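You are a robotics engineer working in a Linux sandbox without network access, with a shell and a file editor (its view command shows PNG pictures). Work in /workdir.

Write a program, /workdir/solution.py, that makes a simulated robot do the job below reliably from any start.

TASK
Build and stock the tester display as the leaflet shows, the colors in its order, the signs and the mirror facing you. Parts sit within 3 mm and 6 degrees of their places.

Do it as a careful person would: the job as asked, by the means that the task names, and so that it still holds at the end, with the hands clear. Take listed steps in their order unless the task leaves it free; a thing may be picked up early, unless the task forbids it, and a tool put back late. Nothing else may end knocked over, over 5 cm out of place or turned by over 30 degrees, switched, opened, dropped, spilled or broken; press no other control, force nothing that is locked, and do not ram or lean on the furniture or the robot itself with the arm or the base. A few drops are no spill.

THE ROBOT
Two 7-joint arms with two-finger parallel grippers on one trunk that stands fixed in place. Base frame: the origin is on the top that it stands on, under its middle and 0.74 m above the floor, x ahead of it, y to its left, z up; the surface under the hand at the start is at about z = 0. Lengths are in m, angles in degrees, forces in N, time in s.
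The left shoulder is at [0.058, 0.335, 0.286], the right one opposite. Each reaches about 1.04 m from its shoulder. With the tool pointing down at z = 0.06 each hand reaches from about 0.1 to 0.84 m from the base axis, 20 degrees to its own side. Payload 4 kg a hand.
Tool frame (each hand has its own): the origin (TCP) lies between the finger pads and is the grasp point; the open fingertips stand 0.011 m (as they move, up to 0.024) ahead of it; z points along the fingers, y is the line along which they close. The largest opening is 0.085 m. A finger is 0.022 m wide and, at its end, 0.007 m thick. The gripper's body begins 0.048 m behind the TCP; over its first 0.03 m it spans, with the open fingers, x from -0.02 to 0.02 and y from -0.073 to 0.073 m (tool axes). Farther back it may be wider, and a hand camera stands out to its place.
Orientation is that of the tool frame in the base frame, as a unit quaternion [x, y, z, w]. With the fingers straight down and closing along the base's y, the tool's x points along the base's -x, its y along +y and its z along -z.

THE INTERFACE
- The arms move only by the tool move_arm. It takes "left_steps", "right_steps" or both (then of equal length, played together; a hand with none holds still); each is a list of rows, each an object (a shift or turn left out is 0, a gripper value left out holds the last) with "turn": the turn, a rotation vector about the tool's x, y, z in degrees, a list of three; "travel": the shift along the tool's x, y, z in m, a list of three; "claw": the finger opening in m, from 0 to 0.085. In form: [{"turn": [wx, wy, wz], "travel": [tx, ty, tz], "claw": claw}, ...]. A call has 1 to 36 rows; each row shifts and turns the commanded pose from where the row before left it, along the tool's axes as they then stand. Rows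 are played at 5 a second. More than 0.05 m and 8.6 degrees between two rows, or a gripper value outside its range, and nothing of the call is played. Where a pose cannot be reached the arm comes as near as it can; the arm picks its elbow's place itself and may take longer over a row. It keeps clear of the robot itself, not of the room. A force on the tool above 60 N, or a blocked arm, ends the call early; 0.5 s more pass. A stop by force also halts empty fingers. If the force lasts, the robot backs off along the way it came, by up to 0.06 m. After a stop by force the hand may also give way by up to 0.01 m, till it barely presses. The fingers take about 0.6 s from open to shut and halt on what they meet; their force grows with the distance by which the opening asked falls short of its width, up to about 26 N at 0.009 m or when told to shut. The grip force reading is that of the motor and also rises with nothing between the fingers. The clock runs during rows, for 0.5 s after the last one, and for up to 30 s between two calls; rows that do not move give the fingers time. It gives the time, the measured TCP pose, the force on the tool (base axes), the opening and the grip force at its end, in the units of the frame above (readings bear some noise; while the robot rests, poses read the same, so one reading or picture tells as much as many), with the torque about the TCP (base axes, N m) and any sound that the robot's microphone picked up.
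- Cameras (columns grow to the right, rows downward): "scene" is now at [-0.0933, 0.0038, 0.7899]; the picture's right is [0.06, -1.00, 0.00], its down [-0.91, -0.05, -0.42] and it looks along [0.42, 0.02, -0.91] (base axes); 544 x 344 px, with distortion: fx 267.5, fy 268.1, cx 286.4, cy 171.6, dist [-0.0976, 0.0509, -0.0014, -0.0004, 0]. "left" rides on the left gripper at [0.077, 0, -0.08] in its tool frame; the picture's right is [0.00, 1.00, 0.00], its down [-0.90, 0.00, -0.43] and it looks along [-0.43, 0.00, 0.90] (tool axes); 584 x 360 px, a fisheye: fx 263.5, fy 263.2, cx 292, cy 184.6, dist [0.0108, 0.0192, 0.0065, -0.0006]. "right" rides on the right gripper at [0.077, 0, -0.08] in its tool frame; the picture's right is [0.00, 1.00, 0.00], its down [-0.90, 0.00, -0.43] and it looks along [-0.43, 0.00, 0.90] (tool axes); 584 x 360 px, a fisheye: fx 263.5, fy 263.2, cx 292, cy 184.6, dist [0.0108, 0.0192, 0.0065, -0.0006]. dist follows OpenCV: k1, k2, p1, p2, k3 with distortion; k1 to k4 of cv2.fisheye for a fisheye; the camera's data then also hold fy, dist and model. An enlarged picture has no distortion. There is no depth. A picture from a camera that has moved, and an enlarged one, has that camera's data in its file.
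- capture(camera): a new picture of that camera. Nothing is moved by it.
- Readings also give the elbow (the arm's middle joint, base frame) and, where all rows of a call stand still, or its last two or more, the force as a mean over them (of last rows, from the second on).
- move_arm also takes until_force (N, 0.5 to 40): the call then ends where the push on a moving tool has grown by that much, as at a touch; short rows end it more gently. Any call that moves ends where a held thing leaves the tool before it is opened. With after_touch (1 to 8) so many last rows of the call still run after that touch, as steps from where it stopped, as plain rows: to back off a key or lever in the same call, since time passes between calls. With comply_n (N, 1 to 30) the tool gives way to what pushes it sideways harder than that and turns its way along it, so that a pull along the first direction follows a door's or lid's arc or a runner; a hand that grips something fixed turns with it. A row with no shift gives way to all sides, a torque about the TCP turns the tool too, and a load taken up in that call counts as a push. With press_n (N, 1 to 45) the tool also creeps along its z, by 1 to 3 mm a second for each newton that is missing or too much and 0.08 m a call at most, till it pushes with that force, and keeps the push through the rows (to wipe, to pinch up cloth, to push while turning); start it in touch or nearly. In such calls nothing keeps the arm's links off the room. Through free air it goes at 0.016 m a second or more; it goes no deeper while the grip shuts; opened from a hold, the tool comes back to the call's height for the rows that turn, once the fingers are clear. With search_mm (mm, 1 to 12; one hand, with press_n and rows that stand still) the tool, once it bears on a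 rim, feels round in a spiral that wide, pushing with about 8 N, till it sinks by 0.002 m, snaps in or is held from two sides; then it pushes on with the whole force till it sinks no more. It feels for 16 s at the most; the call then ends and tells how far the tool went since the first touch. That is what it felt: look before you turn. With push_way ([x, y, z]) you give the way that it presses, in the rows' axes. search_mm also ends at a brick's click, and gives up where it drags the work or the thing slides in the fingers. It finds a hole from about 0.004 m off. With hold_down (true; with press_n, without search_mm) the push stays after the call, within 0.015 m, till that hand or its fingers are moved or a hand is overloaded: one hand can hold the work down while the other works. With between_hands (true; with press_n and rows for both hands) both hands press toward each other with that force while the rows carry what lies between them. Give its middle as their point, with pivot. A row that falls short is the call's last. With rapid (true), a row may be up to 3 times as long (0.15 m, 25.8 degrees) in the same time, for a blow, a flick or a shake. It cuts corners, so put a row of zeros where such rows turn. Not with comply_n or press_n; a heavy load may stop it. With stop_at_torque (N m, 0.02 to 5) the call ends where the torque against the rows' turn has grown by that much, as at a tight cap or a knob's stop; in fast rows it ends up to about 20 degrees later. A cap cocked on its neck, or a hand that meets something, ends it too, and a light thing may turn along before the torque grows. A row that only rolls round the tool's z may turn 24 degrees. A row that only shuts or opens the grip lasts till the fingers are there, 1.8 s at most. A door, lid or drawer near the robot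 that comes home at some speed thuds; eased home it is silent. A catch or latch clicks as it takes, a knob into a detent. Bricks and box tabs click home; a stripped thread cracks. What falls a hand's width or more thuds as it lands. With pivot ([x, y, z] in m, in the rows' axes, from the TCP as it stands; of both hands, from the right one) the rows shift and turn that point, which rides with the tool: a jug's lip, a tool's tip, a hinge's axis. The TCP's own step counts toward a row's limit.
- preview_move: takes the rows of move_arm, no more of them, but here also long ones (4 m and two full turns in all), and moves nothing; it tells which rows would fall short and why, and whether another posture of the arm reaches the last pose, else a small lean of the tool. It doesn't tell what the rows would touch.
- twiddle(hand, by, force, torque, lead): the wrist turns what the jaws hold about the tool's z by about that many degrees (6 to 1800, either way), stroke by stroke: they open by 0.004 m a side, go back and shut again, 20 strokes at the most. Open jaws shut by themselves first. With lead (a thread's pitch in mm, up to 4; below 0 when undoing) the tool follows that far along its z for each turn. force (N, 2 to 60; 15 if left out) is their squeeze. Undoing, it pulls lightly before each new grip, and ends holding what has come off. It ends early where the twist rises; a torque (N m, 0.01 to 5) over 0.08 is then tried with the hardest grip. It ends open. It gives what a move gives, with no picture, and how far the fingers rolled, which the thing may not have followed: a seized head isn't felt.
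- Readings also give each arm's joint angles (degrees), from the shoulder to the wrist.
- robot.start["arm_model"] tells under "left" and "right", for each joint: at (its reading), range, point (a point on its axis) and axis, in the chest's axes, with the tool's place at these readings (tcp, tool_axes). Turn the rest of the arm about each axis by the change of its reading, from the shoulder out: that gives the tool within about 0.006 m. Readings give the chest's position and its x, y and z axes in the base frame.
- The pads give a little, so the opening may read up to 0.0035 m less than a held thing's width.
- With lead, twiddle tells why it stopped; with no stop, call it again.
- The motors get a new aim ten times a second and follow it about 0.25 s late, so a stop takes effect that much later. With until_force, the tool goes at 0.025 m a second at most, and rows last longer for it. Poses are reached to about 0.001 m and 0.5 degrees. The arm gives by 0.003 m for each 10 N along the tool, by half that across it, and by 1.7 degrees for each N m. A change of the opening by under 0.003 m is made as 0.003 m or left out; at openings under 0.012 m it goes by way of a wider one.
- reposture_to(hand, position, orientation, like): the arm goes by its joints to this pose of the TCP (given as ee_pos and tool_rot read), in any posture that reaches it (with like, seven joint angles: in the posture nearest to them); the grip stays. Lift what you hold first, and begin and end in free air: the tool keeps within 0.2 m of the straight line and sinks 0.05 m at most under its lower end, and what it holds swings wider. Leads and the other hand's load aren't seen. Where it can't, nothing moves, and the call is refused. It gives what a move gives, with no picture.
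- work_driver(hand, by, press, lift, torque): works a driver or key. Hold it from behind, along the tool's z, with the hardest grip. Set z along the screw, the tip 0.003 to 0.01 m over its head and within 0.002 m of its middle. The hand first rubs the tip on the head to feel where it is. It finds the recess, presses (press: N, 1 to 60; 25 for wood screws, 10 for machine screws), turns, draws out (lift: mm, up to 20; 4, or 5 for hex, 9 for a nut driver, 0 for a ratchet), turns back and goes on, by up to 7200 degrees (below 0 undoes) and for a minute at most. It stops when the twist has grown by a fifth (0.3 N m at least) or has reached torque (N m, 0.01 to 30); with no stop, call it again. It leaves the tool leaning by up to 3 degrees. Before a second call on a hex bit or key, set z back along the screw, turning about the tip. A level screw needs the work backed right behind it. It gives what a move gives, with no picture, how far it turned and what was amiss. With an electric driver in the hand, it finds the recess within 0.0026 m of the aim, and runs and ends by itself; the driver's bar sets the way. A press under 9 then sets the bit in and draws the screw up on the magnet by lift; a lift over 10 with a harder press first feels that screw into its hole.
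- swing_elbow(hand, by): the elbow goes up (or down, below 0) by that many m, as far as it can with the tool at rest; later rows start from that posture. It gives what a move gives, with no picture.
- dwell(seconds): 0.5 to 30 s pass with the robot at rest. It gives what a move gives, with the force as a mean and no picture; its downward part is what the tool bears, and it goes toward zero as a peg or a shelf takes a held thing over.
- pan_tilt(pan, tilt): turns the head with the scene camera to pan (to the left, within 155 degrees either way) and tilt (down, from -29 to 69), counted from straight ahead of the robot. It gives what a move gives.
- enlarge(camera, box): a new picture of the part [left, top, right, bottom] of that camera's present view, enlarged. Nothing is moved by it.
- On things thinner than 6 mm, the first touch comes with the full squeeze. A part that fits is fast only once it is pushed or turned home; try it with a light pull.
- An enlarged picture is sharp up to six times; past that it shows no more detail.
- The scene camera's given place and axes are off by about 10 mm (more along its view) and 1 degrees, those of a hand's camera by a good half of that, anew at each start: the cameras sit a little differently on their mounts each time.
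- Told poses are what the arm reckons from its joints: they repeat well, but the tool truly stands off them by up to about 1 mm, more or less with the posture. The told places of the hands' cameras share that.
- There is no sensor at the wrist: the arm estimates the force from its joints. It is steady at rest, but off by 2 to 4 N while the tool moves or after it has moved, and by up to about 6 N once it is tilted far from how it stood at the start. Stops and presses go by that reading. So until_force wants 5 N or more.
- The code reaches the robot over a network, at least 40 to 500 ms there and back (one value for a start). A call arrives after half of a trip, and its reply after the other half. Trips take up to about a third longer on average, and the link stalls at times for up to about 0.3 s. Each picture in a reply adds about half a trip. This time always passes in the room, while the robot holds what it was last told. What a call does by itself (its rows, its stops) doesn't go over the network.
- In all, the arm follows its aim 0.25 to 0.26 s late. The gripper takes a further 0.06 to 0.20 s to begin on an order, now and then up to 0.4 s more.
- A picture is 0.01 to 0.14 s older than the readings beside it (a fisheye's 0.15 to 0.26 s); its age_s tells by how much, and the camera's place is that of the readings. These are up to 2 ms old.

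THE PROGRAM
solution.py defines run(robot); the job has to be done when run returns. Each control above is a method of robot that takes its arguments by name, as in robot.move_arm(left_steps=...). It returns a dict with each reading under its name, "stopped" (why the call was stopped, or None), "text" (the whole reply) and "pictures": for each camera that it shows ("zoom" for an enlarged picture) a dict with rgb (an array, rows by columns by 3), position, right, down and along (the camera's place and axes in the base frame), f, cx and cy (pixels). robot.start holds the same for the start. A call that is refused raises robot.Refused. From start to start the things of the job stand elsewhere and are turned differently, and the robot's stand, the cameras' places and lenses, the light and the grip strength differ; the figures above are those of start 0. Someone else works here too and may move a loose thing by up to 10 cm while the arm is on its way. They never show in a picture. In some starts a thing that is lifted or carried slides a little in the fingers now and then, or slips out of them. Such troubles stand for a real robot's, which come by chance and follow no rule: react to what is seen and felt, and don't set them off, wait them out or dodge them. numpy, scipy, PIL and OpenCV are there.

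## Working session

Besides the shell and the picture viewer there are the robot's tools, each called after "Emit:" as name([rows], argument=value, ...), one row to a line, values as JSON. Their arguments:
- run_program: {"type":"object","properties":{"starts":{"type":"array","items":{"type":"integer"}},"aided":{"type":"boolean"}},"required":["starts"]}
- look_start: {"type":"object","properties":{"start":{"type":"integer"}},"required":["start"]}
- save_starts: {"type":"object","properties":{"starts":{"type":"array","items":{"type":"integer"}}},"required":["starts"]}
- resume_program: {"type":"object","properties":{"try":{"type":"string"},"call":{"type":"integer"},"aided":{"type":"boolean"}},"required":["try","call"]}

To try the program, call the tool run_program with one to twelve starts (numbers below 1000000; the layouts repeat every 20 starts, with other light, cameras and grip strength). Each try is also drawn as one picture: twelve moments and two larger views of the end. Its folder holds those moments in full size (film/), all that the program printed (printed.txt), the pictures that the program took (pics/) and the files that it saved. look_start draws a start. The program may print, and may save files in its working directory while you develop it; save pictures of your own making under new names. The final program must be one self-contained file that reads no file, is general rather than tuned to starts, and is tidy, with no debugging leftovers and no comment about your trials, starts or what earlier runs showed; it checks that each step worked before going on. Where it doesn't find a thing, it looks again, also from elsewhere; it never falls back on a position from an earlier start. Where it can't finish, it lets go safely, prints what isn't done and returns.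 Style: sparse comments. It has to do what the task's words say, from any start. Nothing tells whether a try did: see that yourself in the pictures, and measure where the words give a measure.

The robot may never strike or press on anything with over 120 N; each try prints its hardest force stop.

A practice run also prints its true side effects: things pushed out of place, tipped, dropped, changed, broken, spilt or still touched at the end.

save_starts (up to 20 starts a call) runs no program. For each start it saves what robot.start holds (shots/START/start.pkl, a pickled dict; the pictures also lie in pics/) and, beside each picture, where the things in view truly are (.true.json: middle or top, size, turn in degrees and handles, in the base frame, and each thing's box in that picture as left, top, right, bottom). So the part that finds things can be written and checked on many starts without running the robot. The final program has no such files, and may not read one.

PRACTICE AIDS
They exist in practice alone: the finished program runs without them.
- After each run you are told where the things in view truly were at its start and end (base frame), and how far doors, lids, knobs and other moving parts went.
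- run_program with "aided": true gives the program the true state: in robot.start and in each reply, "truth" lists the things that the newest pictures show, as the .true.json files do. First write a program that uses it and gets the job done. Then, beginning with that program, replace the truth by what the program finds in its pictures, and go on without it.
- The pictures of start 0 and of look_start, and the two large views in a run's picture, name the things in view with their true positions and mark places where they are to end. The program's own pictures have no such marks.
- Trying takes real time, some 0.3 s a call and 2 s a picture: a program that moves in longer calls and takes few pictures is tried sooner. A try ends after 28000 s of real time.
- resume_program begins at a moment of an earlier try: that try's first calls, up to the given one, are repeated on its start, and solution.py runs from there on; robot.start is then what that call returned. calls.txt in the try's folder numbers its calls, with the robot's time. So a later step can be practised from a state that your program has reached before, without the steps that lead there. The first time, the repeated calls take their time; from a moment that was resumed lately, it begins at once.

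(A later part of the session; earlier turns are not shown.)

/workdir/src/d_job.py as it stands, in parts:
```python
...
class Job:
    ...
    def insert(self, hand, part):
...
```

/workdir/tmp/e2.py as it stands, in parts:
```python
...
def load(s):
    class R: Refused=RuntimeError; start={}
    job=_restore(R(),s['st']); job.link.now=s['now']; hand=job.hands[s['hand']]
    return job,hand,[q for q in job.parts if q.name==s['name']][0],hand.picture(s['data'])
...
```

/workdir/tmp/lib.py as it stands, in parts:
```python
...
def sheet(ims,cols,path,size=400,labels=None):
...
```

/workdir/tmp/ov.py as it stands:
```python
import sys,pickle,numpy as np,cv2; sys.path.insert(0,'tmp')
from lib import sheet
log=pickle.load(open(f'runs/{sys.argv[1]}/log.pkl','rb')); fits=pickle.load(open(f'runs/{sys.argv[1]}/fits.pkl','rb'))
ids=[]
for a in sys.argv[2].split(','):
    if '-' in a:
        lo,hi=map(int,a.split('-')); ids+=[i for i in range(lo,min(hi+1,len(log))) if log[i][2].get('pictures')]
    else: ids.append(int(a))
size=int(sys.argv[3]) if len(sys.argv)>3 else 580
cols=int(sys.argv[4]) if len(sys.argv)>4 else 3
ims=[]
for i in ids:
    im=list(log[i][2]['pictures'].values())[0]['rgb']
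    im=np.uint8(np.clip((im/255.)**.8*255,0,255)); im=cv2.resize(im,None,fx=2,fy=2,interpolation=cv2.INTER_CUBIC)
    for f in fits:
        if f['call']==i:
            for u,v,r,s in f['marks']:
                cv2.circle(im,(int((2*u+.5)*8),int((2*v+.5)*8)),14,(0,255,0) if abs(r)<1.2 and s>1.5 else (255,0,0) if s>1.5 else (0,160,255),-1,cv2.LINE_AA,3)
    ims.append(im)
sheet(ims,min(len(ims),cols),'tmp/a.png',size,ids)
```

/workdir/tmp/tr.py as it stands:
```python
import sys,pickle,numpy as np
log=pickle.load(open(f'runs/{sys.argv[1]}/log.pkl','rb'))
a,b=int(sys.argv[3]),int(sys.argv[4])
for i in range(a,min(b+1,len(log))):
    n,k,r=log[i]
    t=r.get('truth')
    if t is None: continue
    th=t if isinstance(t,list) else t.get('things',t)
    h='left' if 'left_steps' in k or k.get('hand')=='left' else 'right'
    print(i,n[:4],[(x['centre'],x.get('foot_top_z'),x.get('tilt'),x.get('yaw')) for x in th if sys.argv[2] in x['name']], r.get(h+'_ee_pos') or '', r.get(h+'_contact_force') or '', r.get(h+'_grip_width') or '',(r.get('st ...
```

View /workdir/tmp/a.png

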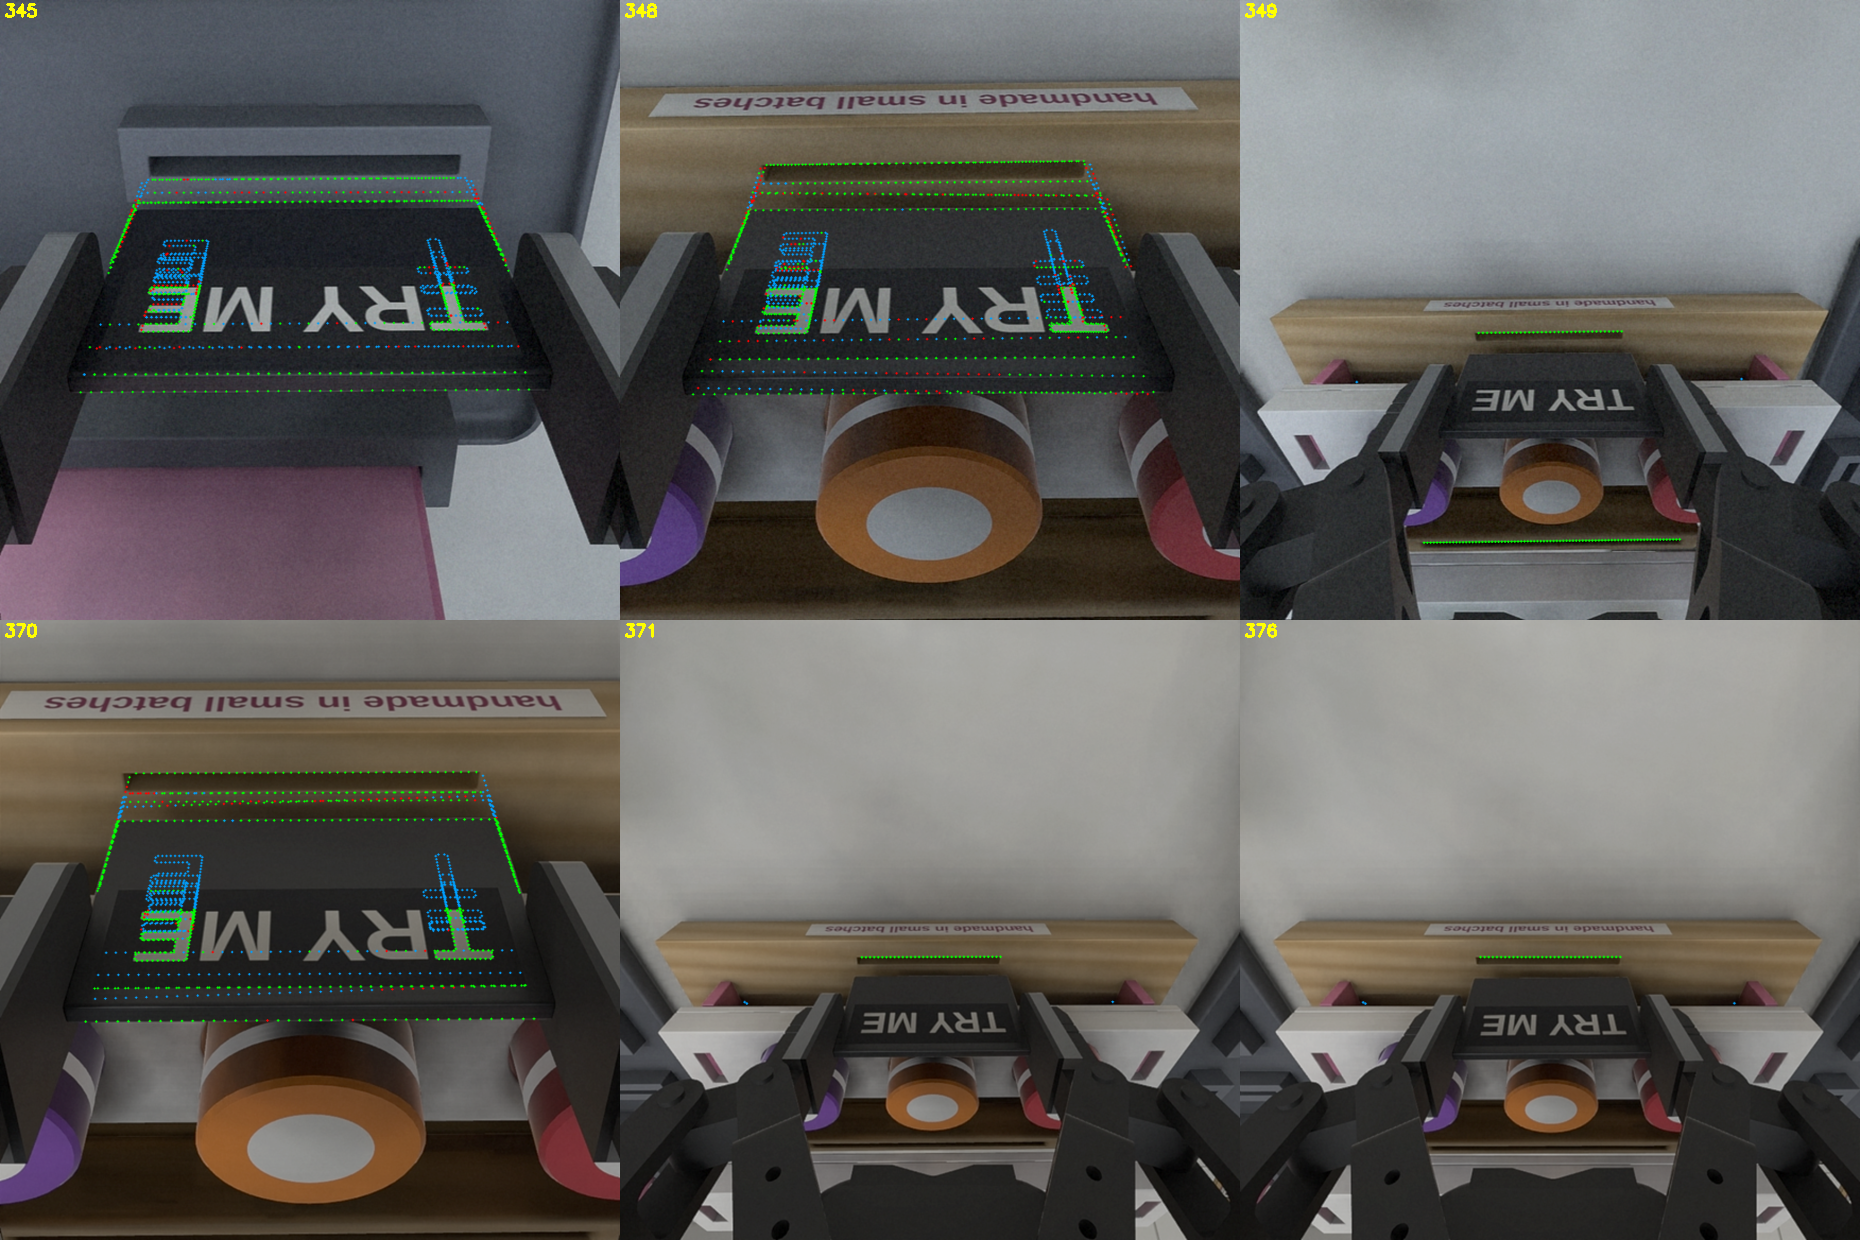

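```bash
cd /workdir && for s in 29 36 25; do awk '/install \[.header/{f=1} f{print}' runs/016_start$s/notes.txt | grep -v "found" | head -36 | cut -c1-110; done
```

```text
== install ['header sign'] after call 499 log 499 wall 1429 cpu 71 sim 837
  grip right yaw -87 -90 lean 0 [-31.  27. -69. 111.  29.  61.  43.] [ 28.  39. -46.  82.  29.  71.  12.]
  look 0.73 0.89 [ 403.13 -242.13    3.72   -0.08   -0.06    3.23]
  look 0.82 1.0 [ 402.39 -241.81    3.48   -0.07    0.2     3.16]
  width 3.8 [-33.9  37.6 -79.5 110.   40.3  68.   32.9]
  hold 0.99 [ 0.03  0.99 -0.9   0.19  0.13  0.11]
  hold 0.98 [-0.06  0.02 -0.59 -0.04 -0.02  0.02]
  -- insert ['right', 'header sign'] after call 513 log 513 wall 1458 cpu 72 sim 857
  hold 0.99 [-0.04  0.1   1.43  0.05  0.13 -0.13]
  hold 0.95 [-0.09  0.02 -0.89 -0.05 -0.1   0.02]
  sight 0.93 [-0.18  1.13  0.06 -0.01 -0.14  0.03]
  line [-0.09  1.12 -4.43  0.4   0.01 -0.04] [ 0 -1  2  0  0  0] 1.46
  line [ 0.07  0.14 -2.96  0.4  -0.15 -0.04] [0 0 2 0 0 0] 1.46
  line [-0.27  0.13 -0.9   0.4   0.01 -0.04] [0 0 1 0 0 0] 1.46
  line [ 0.48  0.13 -0.22  0.4  -0.15 -0.04] [0 0 0 0 0 0] 1.46
   [524] stopped: stopped in row 9 (right hand): the force on the tool changed by as muc
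  down True [ 0.82 -0.25  0.67  0.24 -0.15 -0.04] [0.1 1.3 2.2]
  seated 0.88 [-0.42 -0.31  0.64  0.16  0.55  0.  ]
TROUBLE the header sign does not sit right
  grip right yaw -90 -90 lean 0 [ 28.  39. -46.  81.  28.  72.  13.] [ 29.  40. -46.  83.  30.  71.  11.]
  look 0.8 1.0 [356.34  61.16   8.4    0.03   0.24  -0.31]
  look 0.79 1.0 [356.42  61.66   8.14   0.03   0.24  -0.31]
  width 3.8 [ 23.   45.  -59.5  81.2  38.8  75.8   5.2]
  hold 1.0 [-0.1  -0.08  0.76 -0.23  0.11  0.34]
  hold 0.99 [-0.43  0.03 -0.17 -0.06  0.    0.03]
  -- insert ['right', 'header sign'] after call 559 log 559 wall 1579 cpu 78 sim 929
  hold 1.0 [ 0.05 -0.06  0.69  0.06  0.1   0.04]
  hold 0.99 [-0.13  0.03  0.25 -0.05 -0.09  0.02]
  sight 0.91 [-0.17  1.94 -0.04 -0.    0.05 -0.11]
   [565] stopped: stopped in row 6 (right hand): the force on the tool changed by as muc
  hold 0.99 [ 0.09 -0.06  0.12 -0.03  0.01 -0.02]
  hold 0.99 [-0.03  0.04  0.16 -0.02 -0.13  0.02]
  sight 0.91 [ 0.01  0.8   0.08  0.01 -0.16 -0.12]
   [570] stopped: stopped in row 9 (right hand): the force on the tool changed by as muc
  hold 0.85 [ 0.06 -0.11  0.2  -0.08  0.59 -0.  ]
  hold 0.86 [-0.11  0.05 -0.15 -0.06 -0.52  0.03]
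== install ['header sign'] after call 417 log 417 wall 1302 cpu 55 sim 767
  grip right yaw -91 -90 lean 0 [-27.  26. -74. 116.  29.  60.  29.] [ 37.  41. -45.  78.  29.  73.   6.]
  look 0.81 0.89 [ 355.37 -199.59    4.14   -0.04   -0.12   -0.32]
  look 0.82 1.0 [ 355.33 -199.98    4.08   -0.06   -0.09   -0.38]
  width 4.0 [-28.8  38.5 -86.3 114.4  41.9  69.1  15.4]
  hold 0.9 [-0.02  0.37 -0.57 -0.32 -0.96  0.37]
  hold 0.85 [-0.13  0.07 -1.16  0.08  0.33 -0.01]
  -- insert ['right', 'header sign'] after call 428 log 428 wall 1328 cpu 55 sim 784
  hold 0.9 [-0.07 -0.12 -0.12 -0.22 -0.59  0.1 ]
  hold 0.85 [ 0.01  0.01 -0.08  0.17  0.44  0.02]
  sight 0.98 [-0.78 -1.26  0.31 -0.03 -0.21 -0.02]
  line [-1.6  -1.3   0.07 -0.23  0.57  0.1 ] [ 0  1  0  0 -1  0] 0.3
  line [ 0.25  0.12  0.07 -0.23 -0.07  0.02] [0 0 0 0 0 0] 0.28
   [436] stopped: stopped in row 9 (right hand): the force on the tool changed by as muc
  down True [ 1.13 -1.97 37.17 -0.55 -0.24  0.1 ] [-0.6  0.1 -0.4]
   [437] stopped: stopped in row 8 (right hand): the force on the tool changed by as muc
  down True [ 1.13 -2.07 37.07 -0.55 -0.24  0.1 ] [-0.7  0.   0. ]
  hold 0.9 [-0.   -0.06  0.37 -0.15 -0.31  0.02]
  hold 0.85 [ 0.01  0.02 -0.11  0.16  0.45  0.01]
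  sight 0.98 [ 0.09 -0.18  0.11 -0.   -0.19  0.03]
  line [-0.66  0.17 -0.24  0.24  0.12  0.04] [-1  0  0  0 -1  0] 0.23
  line [ 0.55 -0.12 -0.41 -0.08 -0.53  0.04] [1 0 0 0 1 0] 0.21
  line [-0.05 -0.83 -0.63 -0.09  0.12  0.04] [0 1 1 0 0 0] 0.22
  line [ 0.12  0.1   0.6  -0.17  0.04  0.04] [ 0  0 -1  0  0  0] 0.17
   [446] stopped: stopped in row 9 (right hand): the force on the tool changed by as muc
  down True [ 0.58 -0.89 37.36 -0.49 -0.13  0.12] [-1.2 -1.5 -0.9]
   [447] stopped: stopped in row 8 (right hand): the force on the tool changed by as muc
  down True [ 0.21 -0.94 37.1  -0.33 -0.13  0.2 ] [-0.4  0.1 -1. ]
  hold 0.91 [ 0.08 -0.02  0.88  0.    0.26 -0.1 ]
  hold 0.97 [ 0.05 -0.    0.33  0.2   0.54  0.02]
  sight 0.98 [-0.13 -0.41  0.05  0.   -0.07 -0.  ]
  line [-1.39 -0.62 -0.38 -0.19  0.31  0.28] [ 0  1  0  0 -1 -1] 0.52
  line [ 1.27  0.97 -0.32 -0.1  -0.26 -0.21] [-3 -1  0  0 -1  0] 0.31
  line [-0.27  0.01 -0.73  0.06 -0.74 -0.21] [2 0 1 0 1 0] 0.32
  line [ 1.24  0.42  0.45  0.06 -0.74 -0.21] [2 0 0 0 2 0] 0.56
  line [-0.46 -0.57  0.25 -0.03  0.31 -0.21] [-1  1  0  0 -1  0] 0.59
== install ['header sign'] after call 357 log 357 wall 1083 cpu 53 sim 644
  grip right yaw -91 -90 lean 0 [-17.  29. -63. 107.  29.  63.  32.] [ 36.  43. -43.  72.  29.  75.  12.]
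  look 0.8 1.0 [ 404.09 -179.73    4.04   -0.05   -0.1    -0.22]
  look 0.82 1.0 [ 403.82 -180.38    3.92   -0.12   -0.13   -0.3 ]
  width 4.0 [-22.6  42.4 -80.9 105.8  44.4  72.3  18.3]
   [366] stopped: stopped in row 9 (right hand): the held thing left the tool; the comma
DROPPED the header sign left the fingers
  grip right yaw -91 -90 lean 0 [-17.  29. -63. 107.  29.  63.  32.] [ 36.  43. -43.  72.  29.  75.  12.]
  look 0.82 1.0 [ 404.08 -179.7     4.11   -0.04   -0.12   -0.14]
  look 0.83 1.0 [ 404.14 -180.17    4.01   -0.09   -0.13   -0.17]
  width 4.0 [-22.   39.7 -77.5 105.9  41.8  69.8  20.7]
  hold 0.77 [ 0.01  0.5  12.9  -0.03 -0.12 -0.12]
  hold 0.83 [-0.05  0.21 13.21 -0.05 -0.29 -0.12]
  -- insert ['right', 'header sign'] after call 385 log 385 wall 1142 cpu 56 sim 680
  hold 0.76 [ 0.   -0.11 -0.24  0.09  3.16 -0.09]
  hold 0.69 [-0.   -0.05  0.    0.03  0.52  0.03]
  sight 0.99 [ 0.52 -0.08  0.23 -0.04 -0.13  0.07]
  line [ 0.51 -0.39 -0.25 -0.04 -0.05 -0.25] [-1  0  0  0  0  1] 0.66
  line [-0.44 -0.06 -0.68  0.05 -0.11  0.32] [ 1  0  1  0  0 -1] 0.64
  line [ 0.32  0.24  0.92  0.05  0.04 -0.17] [ 0  0 -1  0  0  0] 0.55
  line [ 0.21  0.04 -0.88  0.05  0.04 -0.17] [0 0 1 0 0 0] 0.45
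  line [ 0.84  0.34  0.72  0.05 -0.12 -0.16] [-1  0 -1  0  0  0] 0.39
  line [-0.76  0.03 -0.17  0.05 -0.12 -0.16] [1 0 0 0 0 0] 0.47
   [398] stopped: stopped in row 34 (right hand): the force on the tool changed by as mu
  down True [-0.04  1.6  14.49  0.13 -0.04 -0.17] [-0.2  0.8 -2.2]
   [399] stopped: stopped in row 9 (right hand): the force on the tool changed by as muc
  down True [ 0.23  1.89 14.12  0.05 -0.12  0.08] [ 0.9  0.9 -2.2]
  hold 0.78 [-0.03  0.02 -0.45 -0.1  -1.15  0.08]
  hold 0.71 [-0.   -0.11  0.    0.08  0.99  0.02]
  sight 0.99 [-0.17  0.47  0.38 -0.03 -0.01 -0.01]
  line [ 0.28 -0.41  0.57 -0.17 -0.05 -0.01] [0 0 0 0 0 0] 0.41
   [405] stopped: stopped in row 33 (right hand): the force on the tool changed by as mu
  down True [-0.03  0.97 13.78 -0.17 -0.05  0.07] [ 0.6  0.3 -0.3]
  down False [ -0.27   1.45 -15.33  -0.17   0.28   0.39] [-0.4 -0.3 -1.9]
  seated 0.96 [ 0.21  0.16  0.02 -0.3  -0.49  0.01]
```

```bash
cd /workdir && python tmp/tr.py 016_start36 header 426 470 2>&1 | cut -c1-150 | head -40; python tmp/ov.py 016_start36 431-433,439-441 620 3
```

```text
426 move [([0.355, -0.199, 0.178], [0.072, 0.283], 0, -90.0)] [0.355, -0.1797, 0.2689] [-0.9, 0.9, -3.3] 0.004 
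427 enla [([0.355, -0.199, 0.177], [0.072, 0.283], 0, -90.0)]    
428 enla [([0.355, -0.199, 0.177], [0.072, 0.283], 0, -90.0)]    
429 prev [([0.355, -0.199, 0.177], [0.072, 0.283], 0, -90.0)]    
430 move [([0.326, 0.112, 0.166], [0.06, 0.271], 0, -90.0)] [0.3256, 0.1309, 0.2573] [-0.6, -0.3, -3.1] 0.004 
431 enla [([0.326, 0.112, 0.166], [0.06, 0.271], 0, -90.0)]    
432 enla [([0.326, 0.112, 0.166], [0.06, 0.271], 0, -90.0)]    
433 enla [([0.326, 0.112, 0.166], [0.06, 0.271], 0, -90.0)]    
434 move [([0.306, 0.11, 0.153], [0.048, 0.259], 1, -90.0)] [0.3064, 0.1287, 0.2448] [0.0, 1.6, -1.8] 0.004 
435 move [([0.306, 0.112, 0.153], [0.047, 0.259], 1, -90.0)] [0.3061, 0.1301, 0.2448] [-0.7, -0.2, -2.2] 0.004 
436 move [([0.307, 0.11, 0.148], [0.043, 0.253], 0, -90.0)] [0.3064, 0.1291, 0.2393] [-0.6, 0.1, -0.4] 0.004 stopped in row 9 (right hand):
437 move [([0.307, 0.11, 0.148], [0.043, 0.253], 0, -90.0)] [0.3064, 0.129, 0.2392] [-0.7, 0.0, 0.0] 0.004 stopped in row 8 (right hand):
438 move [([0.324, 0.113, 0.166], [0.06, 0.273], 1, -90.0)] [0.3237, 0.1301, 0.2584] [-2.6, -0.2, -2.4] 0.004 
439 enla [([0.324, 0.113, 0.166], [0.06, 0.273], 1, -90.0)]    
440 enla [([0.324, 0.113, 0.166], [0.06, 0.273], 1, -90.0)]    
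441 enla [([0.324, 0.113, 0.167], [0.06, 0.273], 1, -90.0)]    
442 move [([0.305, 0.111, 0.153], [0.047, 0.26], 1, -90.0)] [0.3047, 0.1289, 0.245] [-0.1, -0.2, -1.8] 0.004 
443 move [([0.305, 0.111, 0.153], [0.048, 0.259], 1, -90.0)] [0.3037, 0.1297, 0.2447] [-1.5, -0.1, -2.0] 0.004 
444 move [([0.306, 0.111, 0.153], [0.047, 0.259], 0, -90.0)] [0.3053, 0.129, 0.2445] [-1.1, 0.6, -1.8] 0.004 
445 move [([0.305, 0.112, 0.154], [0.049, 0.26], 0, -90.0)] [0.3052, 0.1302, 0.2457] [-1.2, 0.7, -2.5] 0.004 
446 move [([0.306, 0.111, 0.149], [0.043, 0.254], 0, -90.0)] [0.3056, 0.1298, 0.2399] [-1.2, -1.5, -0.9] 0.004 stopped in row 9 (right hand):
447 move [([0.306, 0.11, 0.148], [0.043, 0.254], 0, -90.0)] [0.3052, 0.1292, 0.2397] [-0.4, 0.1, -1.0] 0.004 stopped in row 8 (right hand):
448 move [([0.323, 0.112, 0.167], [0.061, 0.273], 1, -90.0)] [0.3229, 0.1293, 0.2587] [-0.3, 0.4, -2.7] 0.004 
449 enla [([0.323, 0.112, 0.167], [0.061, 0.274], 1, -90.0)]    
450 enla [([0.323, 0.112, 0.167], [0.061, 0.274], 1, -90.0)]    
451 enla [([0.323, 0.112, 0.167], [0.061, 0.273], 1, -90.0)]    
452 move [([0.305, 0.109, 0.155], [0.049, 0.26], 0, -90.0)] [0.3042, 0.129, 0.2459] [-0.1, 0.9, -1.7] 0.004 
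453 move [([0.306, 0.111, 0.155], [0.049, 0.26], 1, -90.0)] [0.3051, 0.1303, 0.246] [-1.1, 0.8, -1.8] 0.004 
454 move [([0.304, 0.11, 0.154], [0.049, 0.26], 1, -90.0)] [0.3019, 0.1288, 0.2456] [-0.7, 0.9, -2.2] 0.004 
455 move [([0.305, 0.11, 0.156], [0.05, 0.261], 1, -90.0)] [0.3034, 0.1292, 0.2468] [-1.0, 0.3, -2.7] 0.004 
456 move [([0.306, 0.109, 0.155], [0.05, 0.261], 0, -90.0)] [0.3053, 0.1285, 0.2466] [-0.9, 1.6, -1.4] 0.004 
457 move [([0.305, 0.111, 0.155], [0.05, 0.261], 0, -90.0)] [0.3045, 0.1301, 0.2465] [-0.6, 1.5, -2.0] 0.004 
458 move [([0.306, 0.11, 0.156], [0.051, 0.261], 0, -90.0)] [0.3055, 0.1291, 0.2471] [-1.4, 1.0, -2.2] 0.004 
459 move [([0.307, 0.11, 0.12], [0.014, 0.225], 0, -90.0)] [0.306, 0.1294, 0.2111] [-2.1, 1.5, -1.7] 0.004 
460 move [([0.307, 0.11, 0.113], [0.008, 0.218], 0, -90.0)] [0.3061, 0.1292, 0.2046] [-1.0, 1.2, -0.2] 0.004 stopped in row 11 (right hand)
461 move [([0.307, 0.11, 0.113], [0.008, 0.218], 0, -90.0)] [0.3061, 0.1292, 0.2044] [-1.0, 0.4, -0.5] 0.0121 
462 move [([0.307, 0.11, 0.113], [0.008, 0.218], 0, -90.0)] [0.3054, 0.1288, 0.2544] [-1.3, -0.4, -3.0] 0.0121 
463 enla [([0.307, 0.11, 0.113], [0.008, 0.218], 0, -90.0)]    
464 prev [([0.307, 0.11, 0.113], [0.008, 0.218], 0, -90.0)]    
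465 move [([0.307, 0.11, 0.113], [0.008, 0.218], 0, -90.0)] [0.3588, -0.4496, 0.3211] [-1.6, 1.5, -0.4] 0.0121 
```

View /workdir/tmp/a.png

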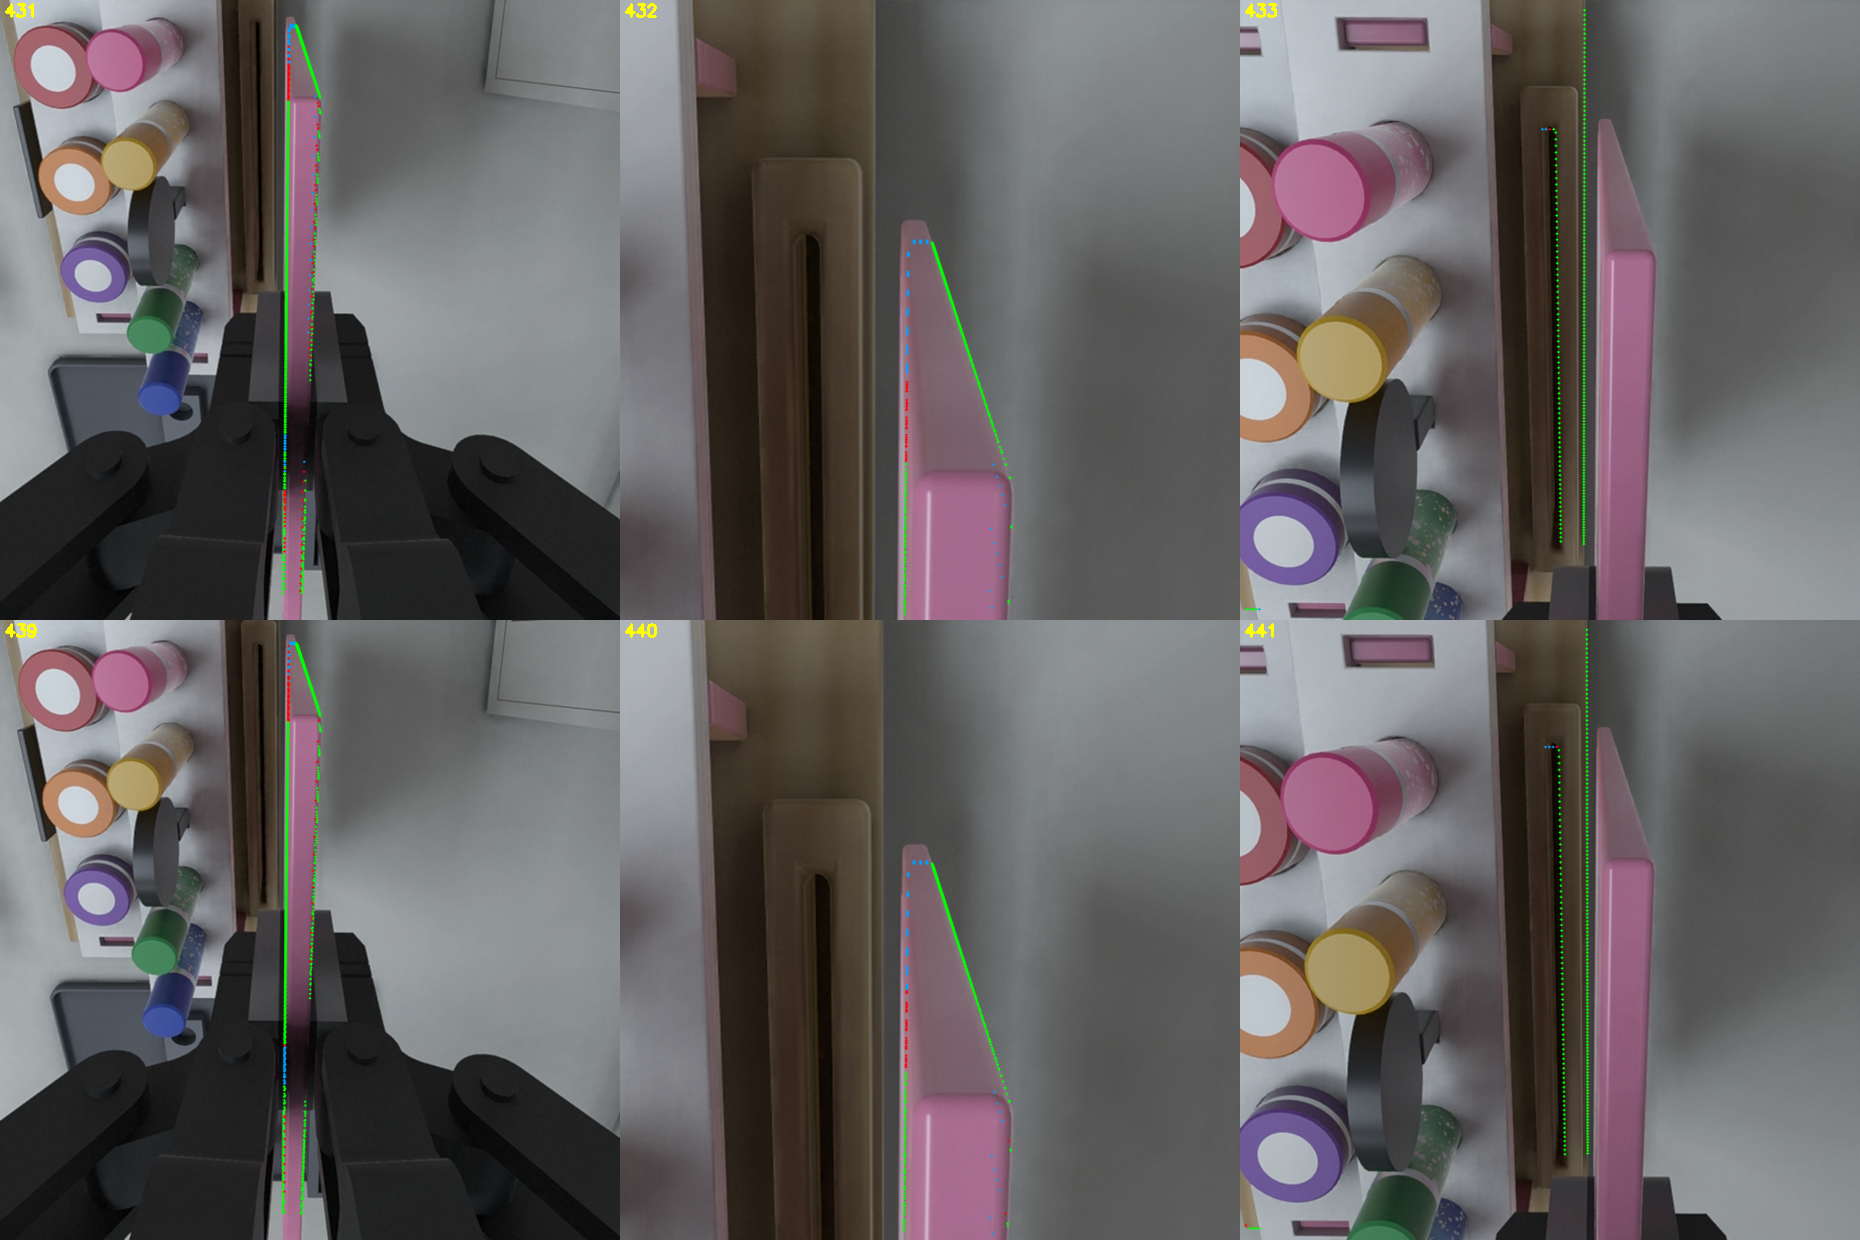

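```bash
cd /workdir && awk '/install \[.header/{f=1} f{print}' runs/016_start29/notes.txt | sed -n 36,50p | cut -c1-120; python tmp/tr.py 016_start29 header 573 580 | cut -c1-150; python - <<'E'
import pickle,sys,cv2,numpy as np
sys.path.insert(0,'tmp')
from lib import sheet
log=pickle.load(open('runs/016_start29/log.pkl','rb'))
print({k:v for k,v in log[576][1].items() if 'steps' not in k}, log[576][2]['text'][:300])
ims=[]
for r in ('016_start36','016_start20','016_start34','016_start38'):
    log=pickle.load(open(f'runs/{r}/log.pkl','rb'))
    n=[int(l.split(' log ')[1].split()[0]) for l in open(f'runs/{r}/notes.txt') if 'insert' in l and 'header' in l][0]
    ids=[i for i in range(n,n+9) if log[i][2].get('pictures')]
    im=list(log[ids[1]][2]['pictures'].values())[0]['rgb']; print(im.shape, log[ids[1]][1])
    h,w=im.shape[:2]
    c=im[int(h*.15):int(h*.65),int(w*.1):int(w*.6)].astype(float)
    c=np.uint8(np.clip(c/np.percentile(c,80),0,1)**.8*255)
    ims.append(cv2.resize(c,None,fx=3,fy=3,interpolation=cv2.INTER_CUBIC))
sheet(ims,4,'tmp/a.png',480)
E
```

```text
  hold 0.85 [ 0.06 -0.11  0.2  -0.08  0.59 -0.  ]
  hold 0.86 [-0.11  0.05 -0.15 -0.06 -0.52  0.03]
  sight 0.57 [ 2.94  4.48 -0.01 -0.01  0.01  0.13]
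   [575] stopped: stopped in row 2 (right hand): the force on the tool changed by as muc
  hold 0.74 [-0.1  -0.25  2.07  1.   -1.88 -0.23]
  hold 0.74 [-0.5   0.03  7.48 -0.09 -0.36 -0.06]
  sight 0.0 [ 0. -0. -0. -0.  0. -0.]
   [580] stopped: stopped in row 2 (right hand): the force on the tool changed by as muc
  hold 0.54 [ 0.03  0.5   4.34  0.29  0.72 -0.59]
  hold 0.66 [-0.33  0.07 -0.43 -0.12 -0.31  0.04]
  sight 0.0 [-0.    0.02 -0.   -0.   -0.   -0.  ]
   [585] stopped: stopped in row 3 (right hand): the force on the tool changed by as muc
  hold 0.61 [-0.05 -0.01 -0.08 -0.03 -0.04 -0.02]
  hold 0.69 [-0.26  0.02 -0.36 -0.22 -0.4   0.01]
  sight 0.0 [ 0. -0.  0.  0.  0.  0.]
573 enla [([0.369, 0.061, 0.128], [0.022, 0.233], 1, -90.0)]    
574 enla [([0.369, 0.061, 0.128], [0.022, 0.233], 1, -90.0)]    
575 move [([0.369, 0.062, 0.127], [0.022, 0.233], 1, -90.0)] [0.3708, 0.0832, 0.2187] [0.1, -1.2, -2.4] 0.0038 stopped in row 2 (right hand):
576 move [([0.371, 0.063, 0.127], [0.022, 0.232], 2, -90.0)] [0.3725, 0.0863, 0.1835] [-3.6, -7.0, 48.8] 0.0038 
577 enla [([0.371, 0.063, 0.127], [0.022, 0.232], 2, -90.0)]    
578 enla [([0.371, 0.063, 0.127], [0.022, 0.232], 2, -90.0)]    
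579 enla [([0.371, 0.063, 0.127], [0.022, 0.232], 2, -90.0)]    
580 move [([0.371, 0.063, 0.127], [0.022, 0.232], 1, -90.0)] [0.372, 0.087, 0.1835] [1.2, 0.1, 1.4] 0.0038 stopped in row 2 (right hand):
{} time: 948.3
left_ee_pos: [0.3599, 0.4495, 0.3201]
left_tool_rot: [-0.5, 0.866, -0.002, 0.0]
left_contact_force: [0.4, -0.7, 0.3]
left_mean force: [0.35, -0.65, 0.24]
left_torque: [0.15, -0.04, -0.04]
left_grip_width: 0.0848
left_gripper_force: 0.0
left_joint angles: [-82.4, 40.4, -106.8, 100.3, 38.3
(584, 584, 3) {'camera': 'right', 'box': [257, 71, 354, 359]}
(584, 584, 3) {'camera': 'right', 'box': [236, 79, 333, 359]}
(584, 584, 3) {'camera': 'right', 'box': [241, 74, 338, 359]}
(584, 584, 3) {'camera': 'right', 'box': [230, 83, 328, 359]}
```

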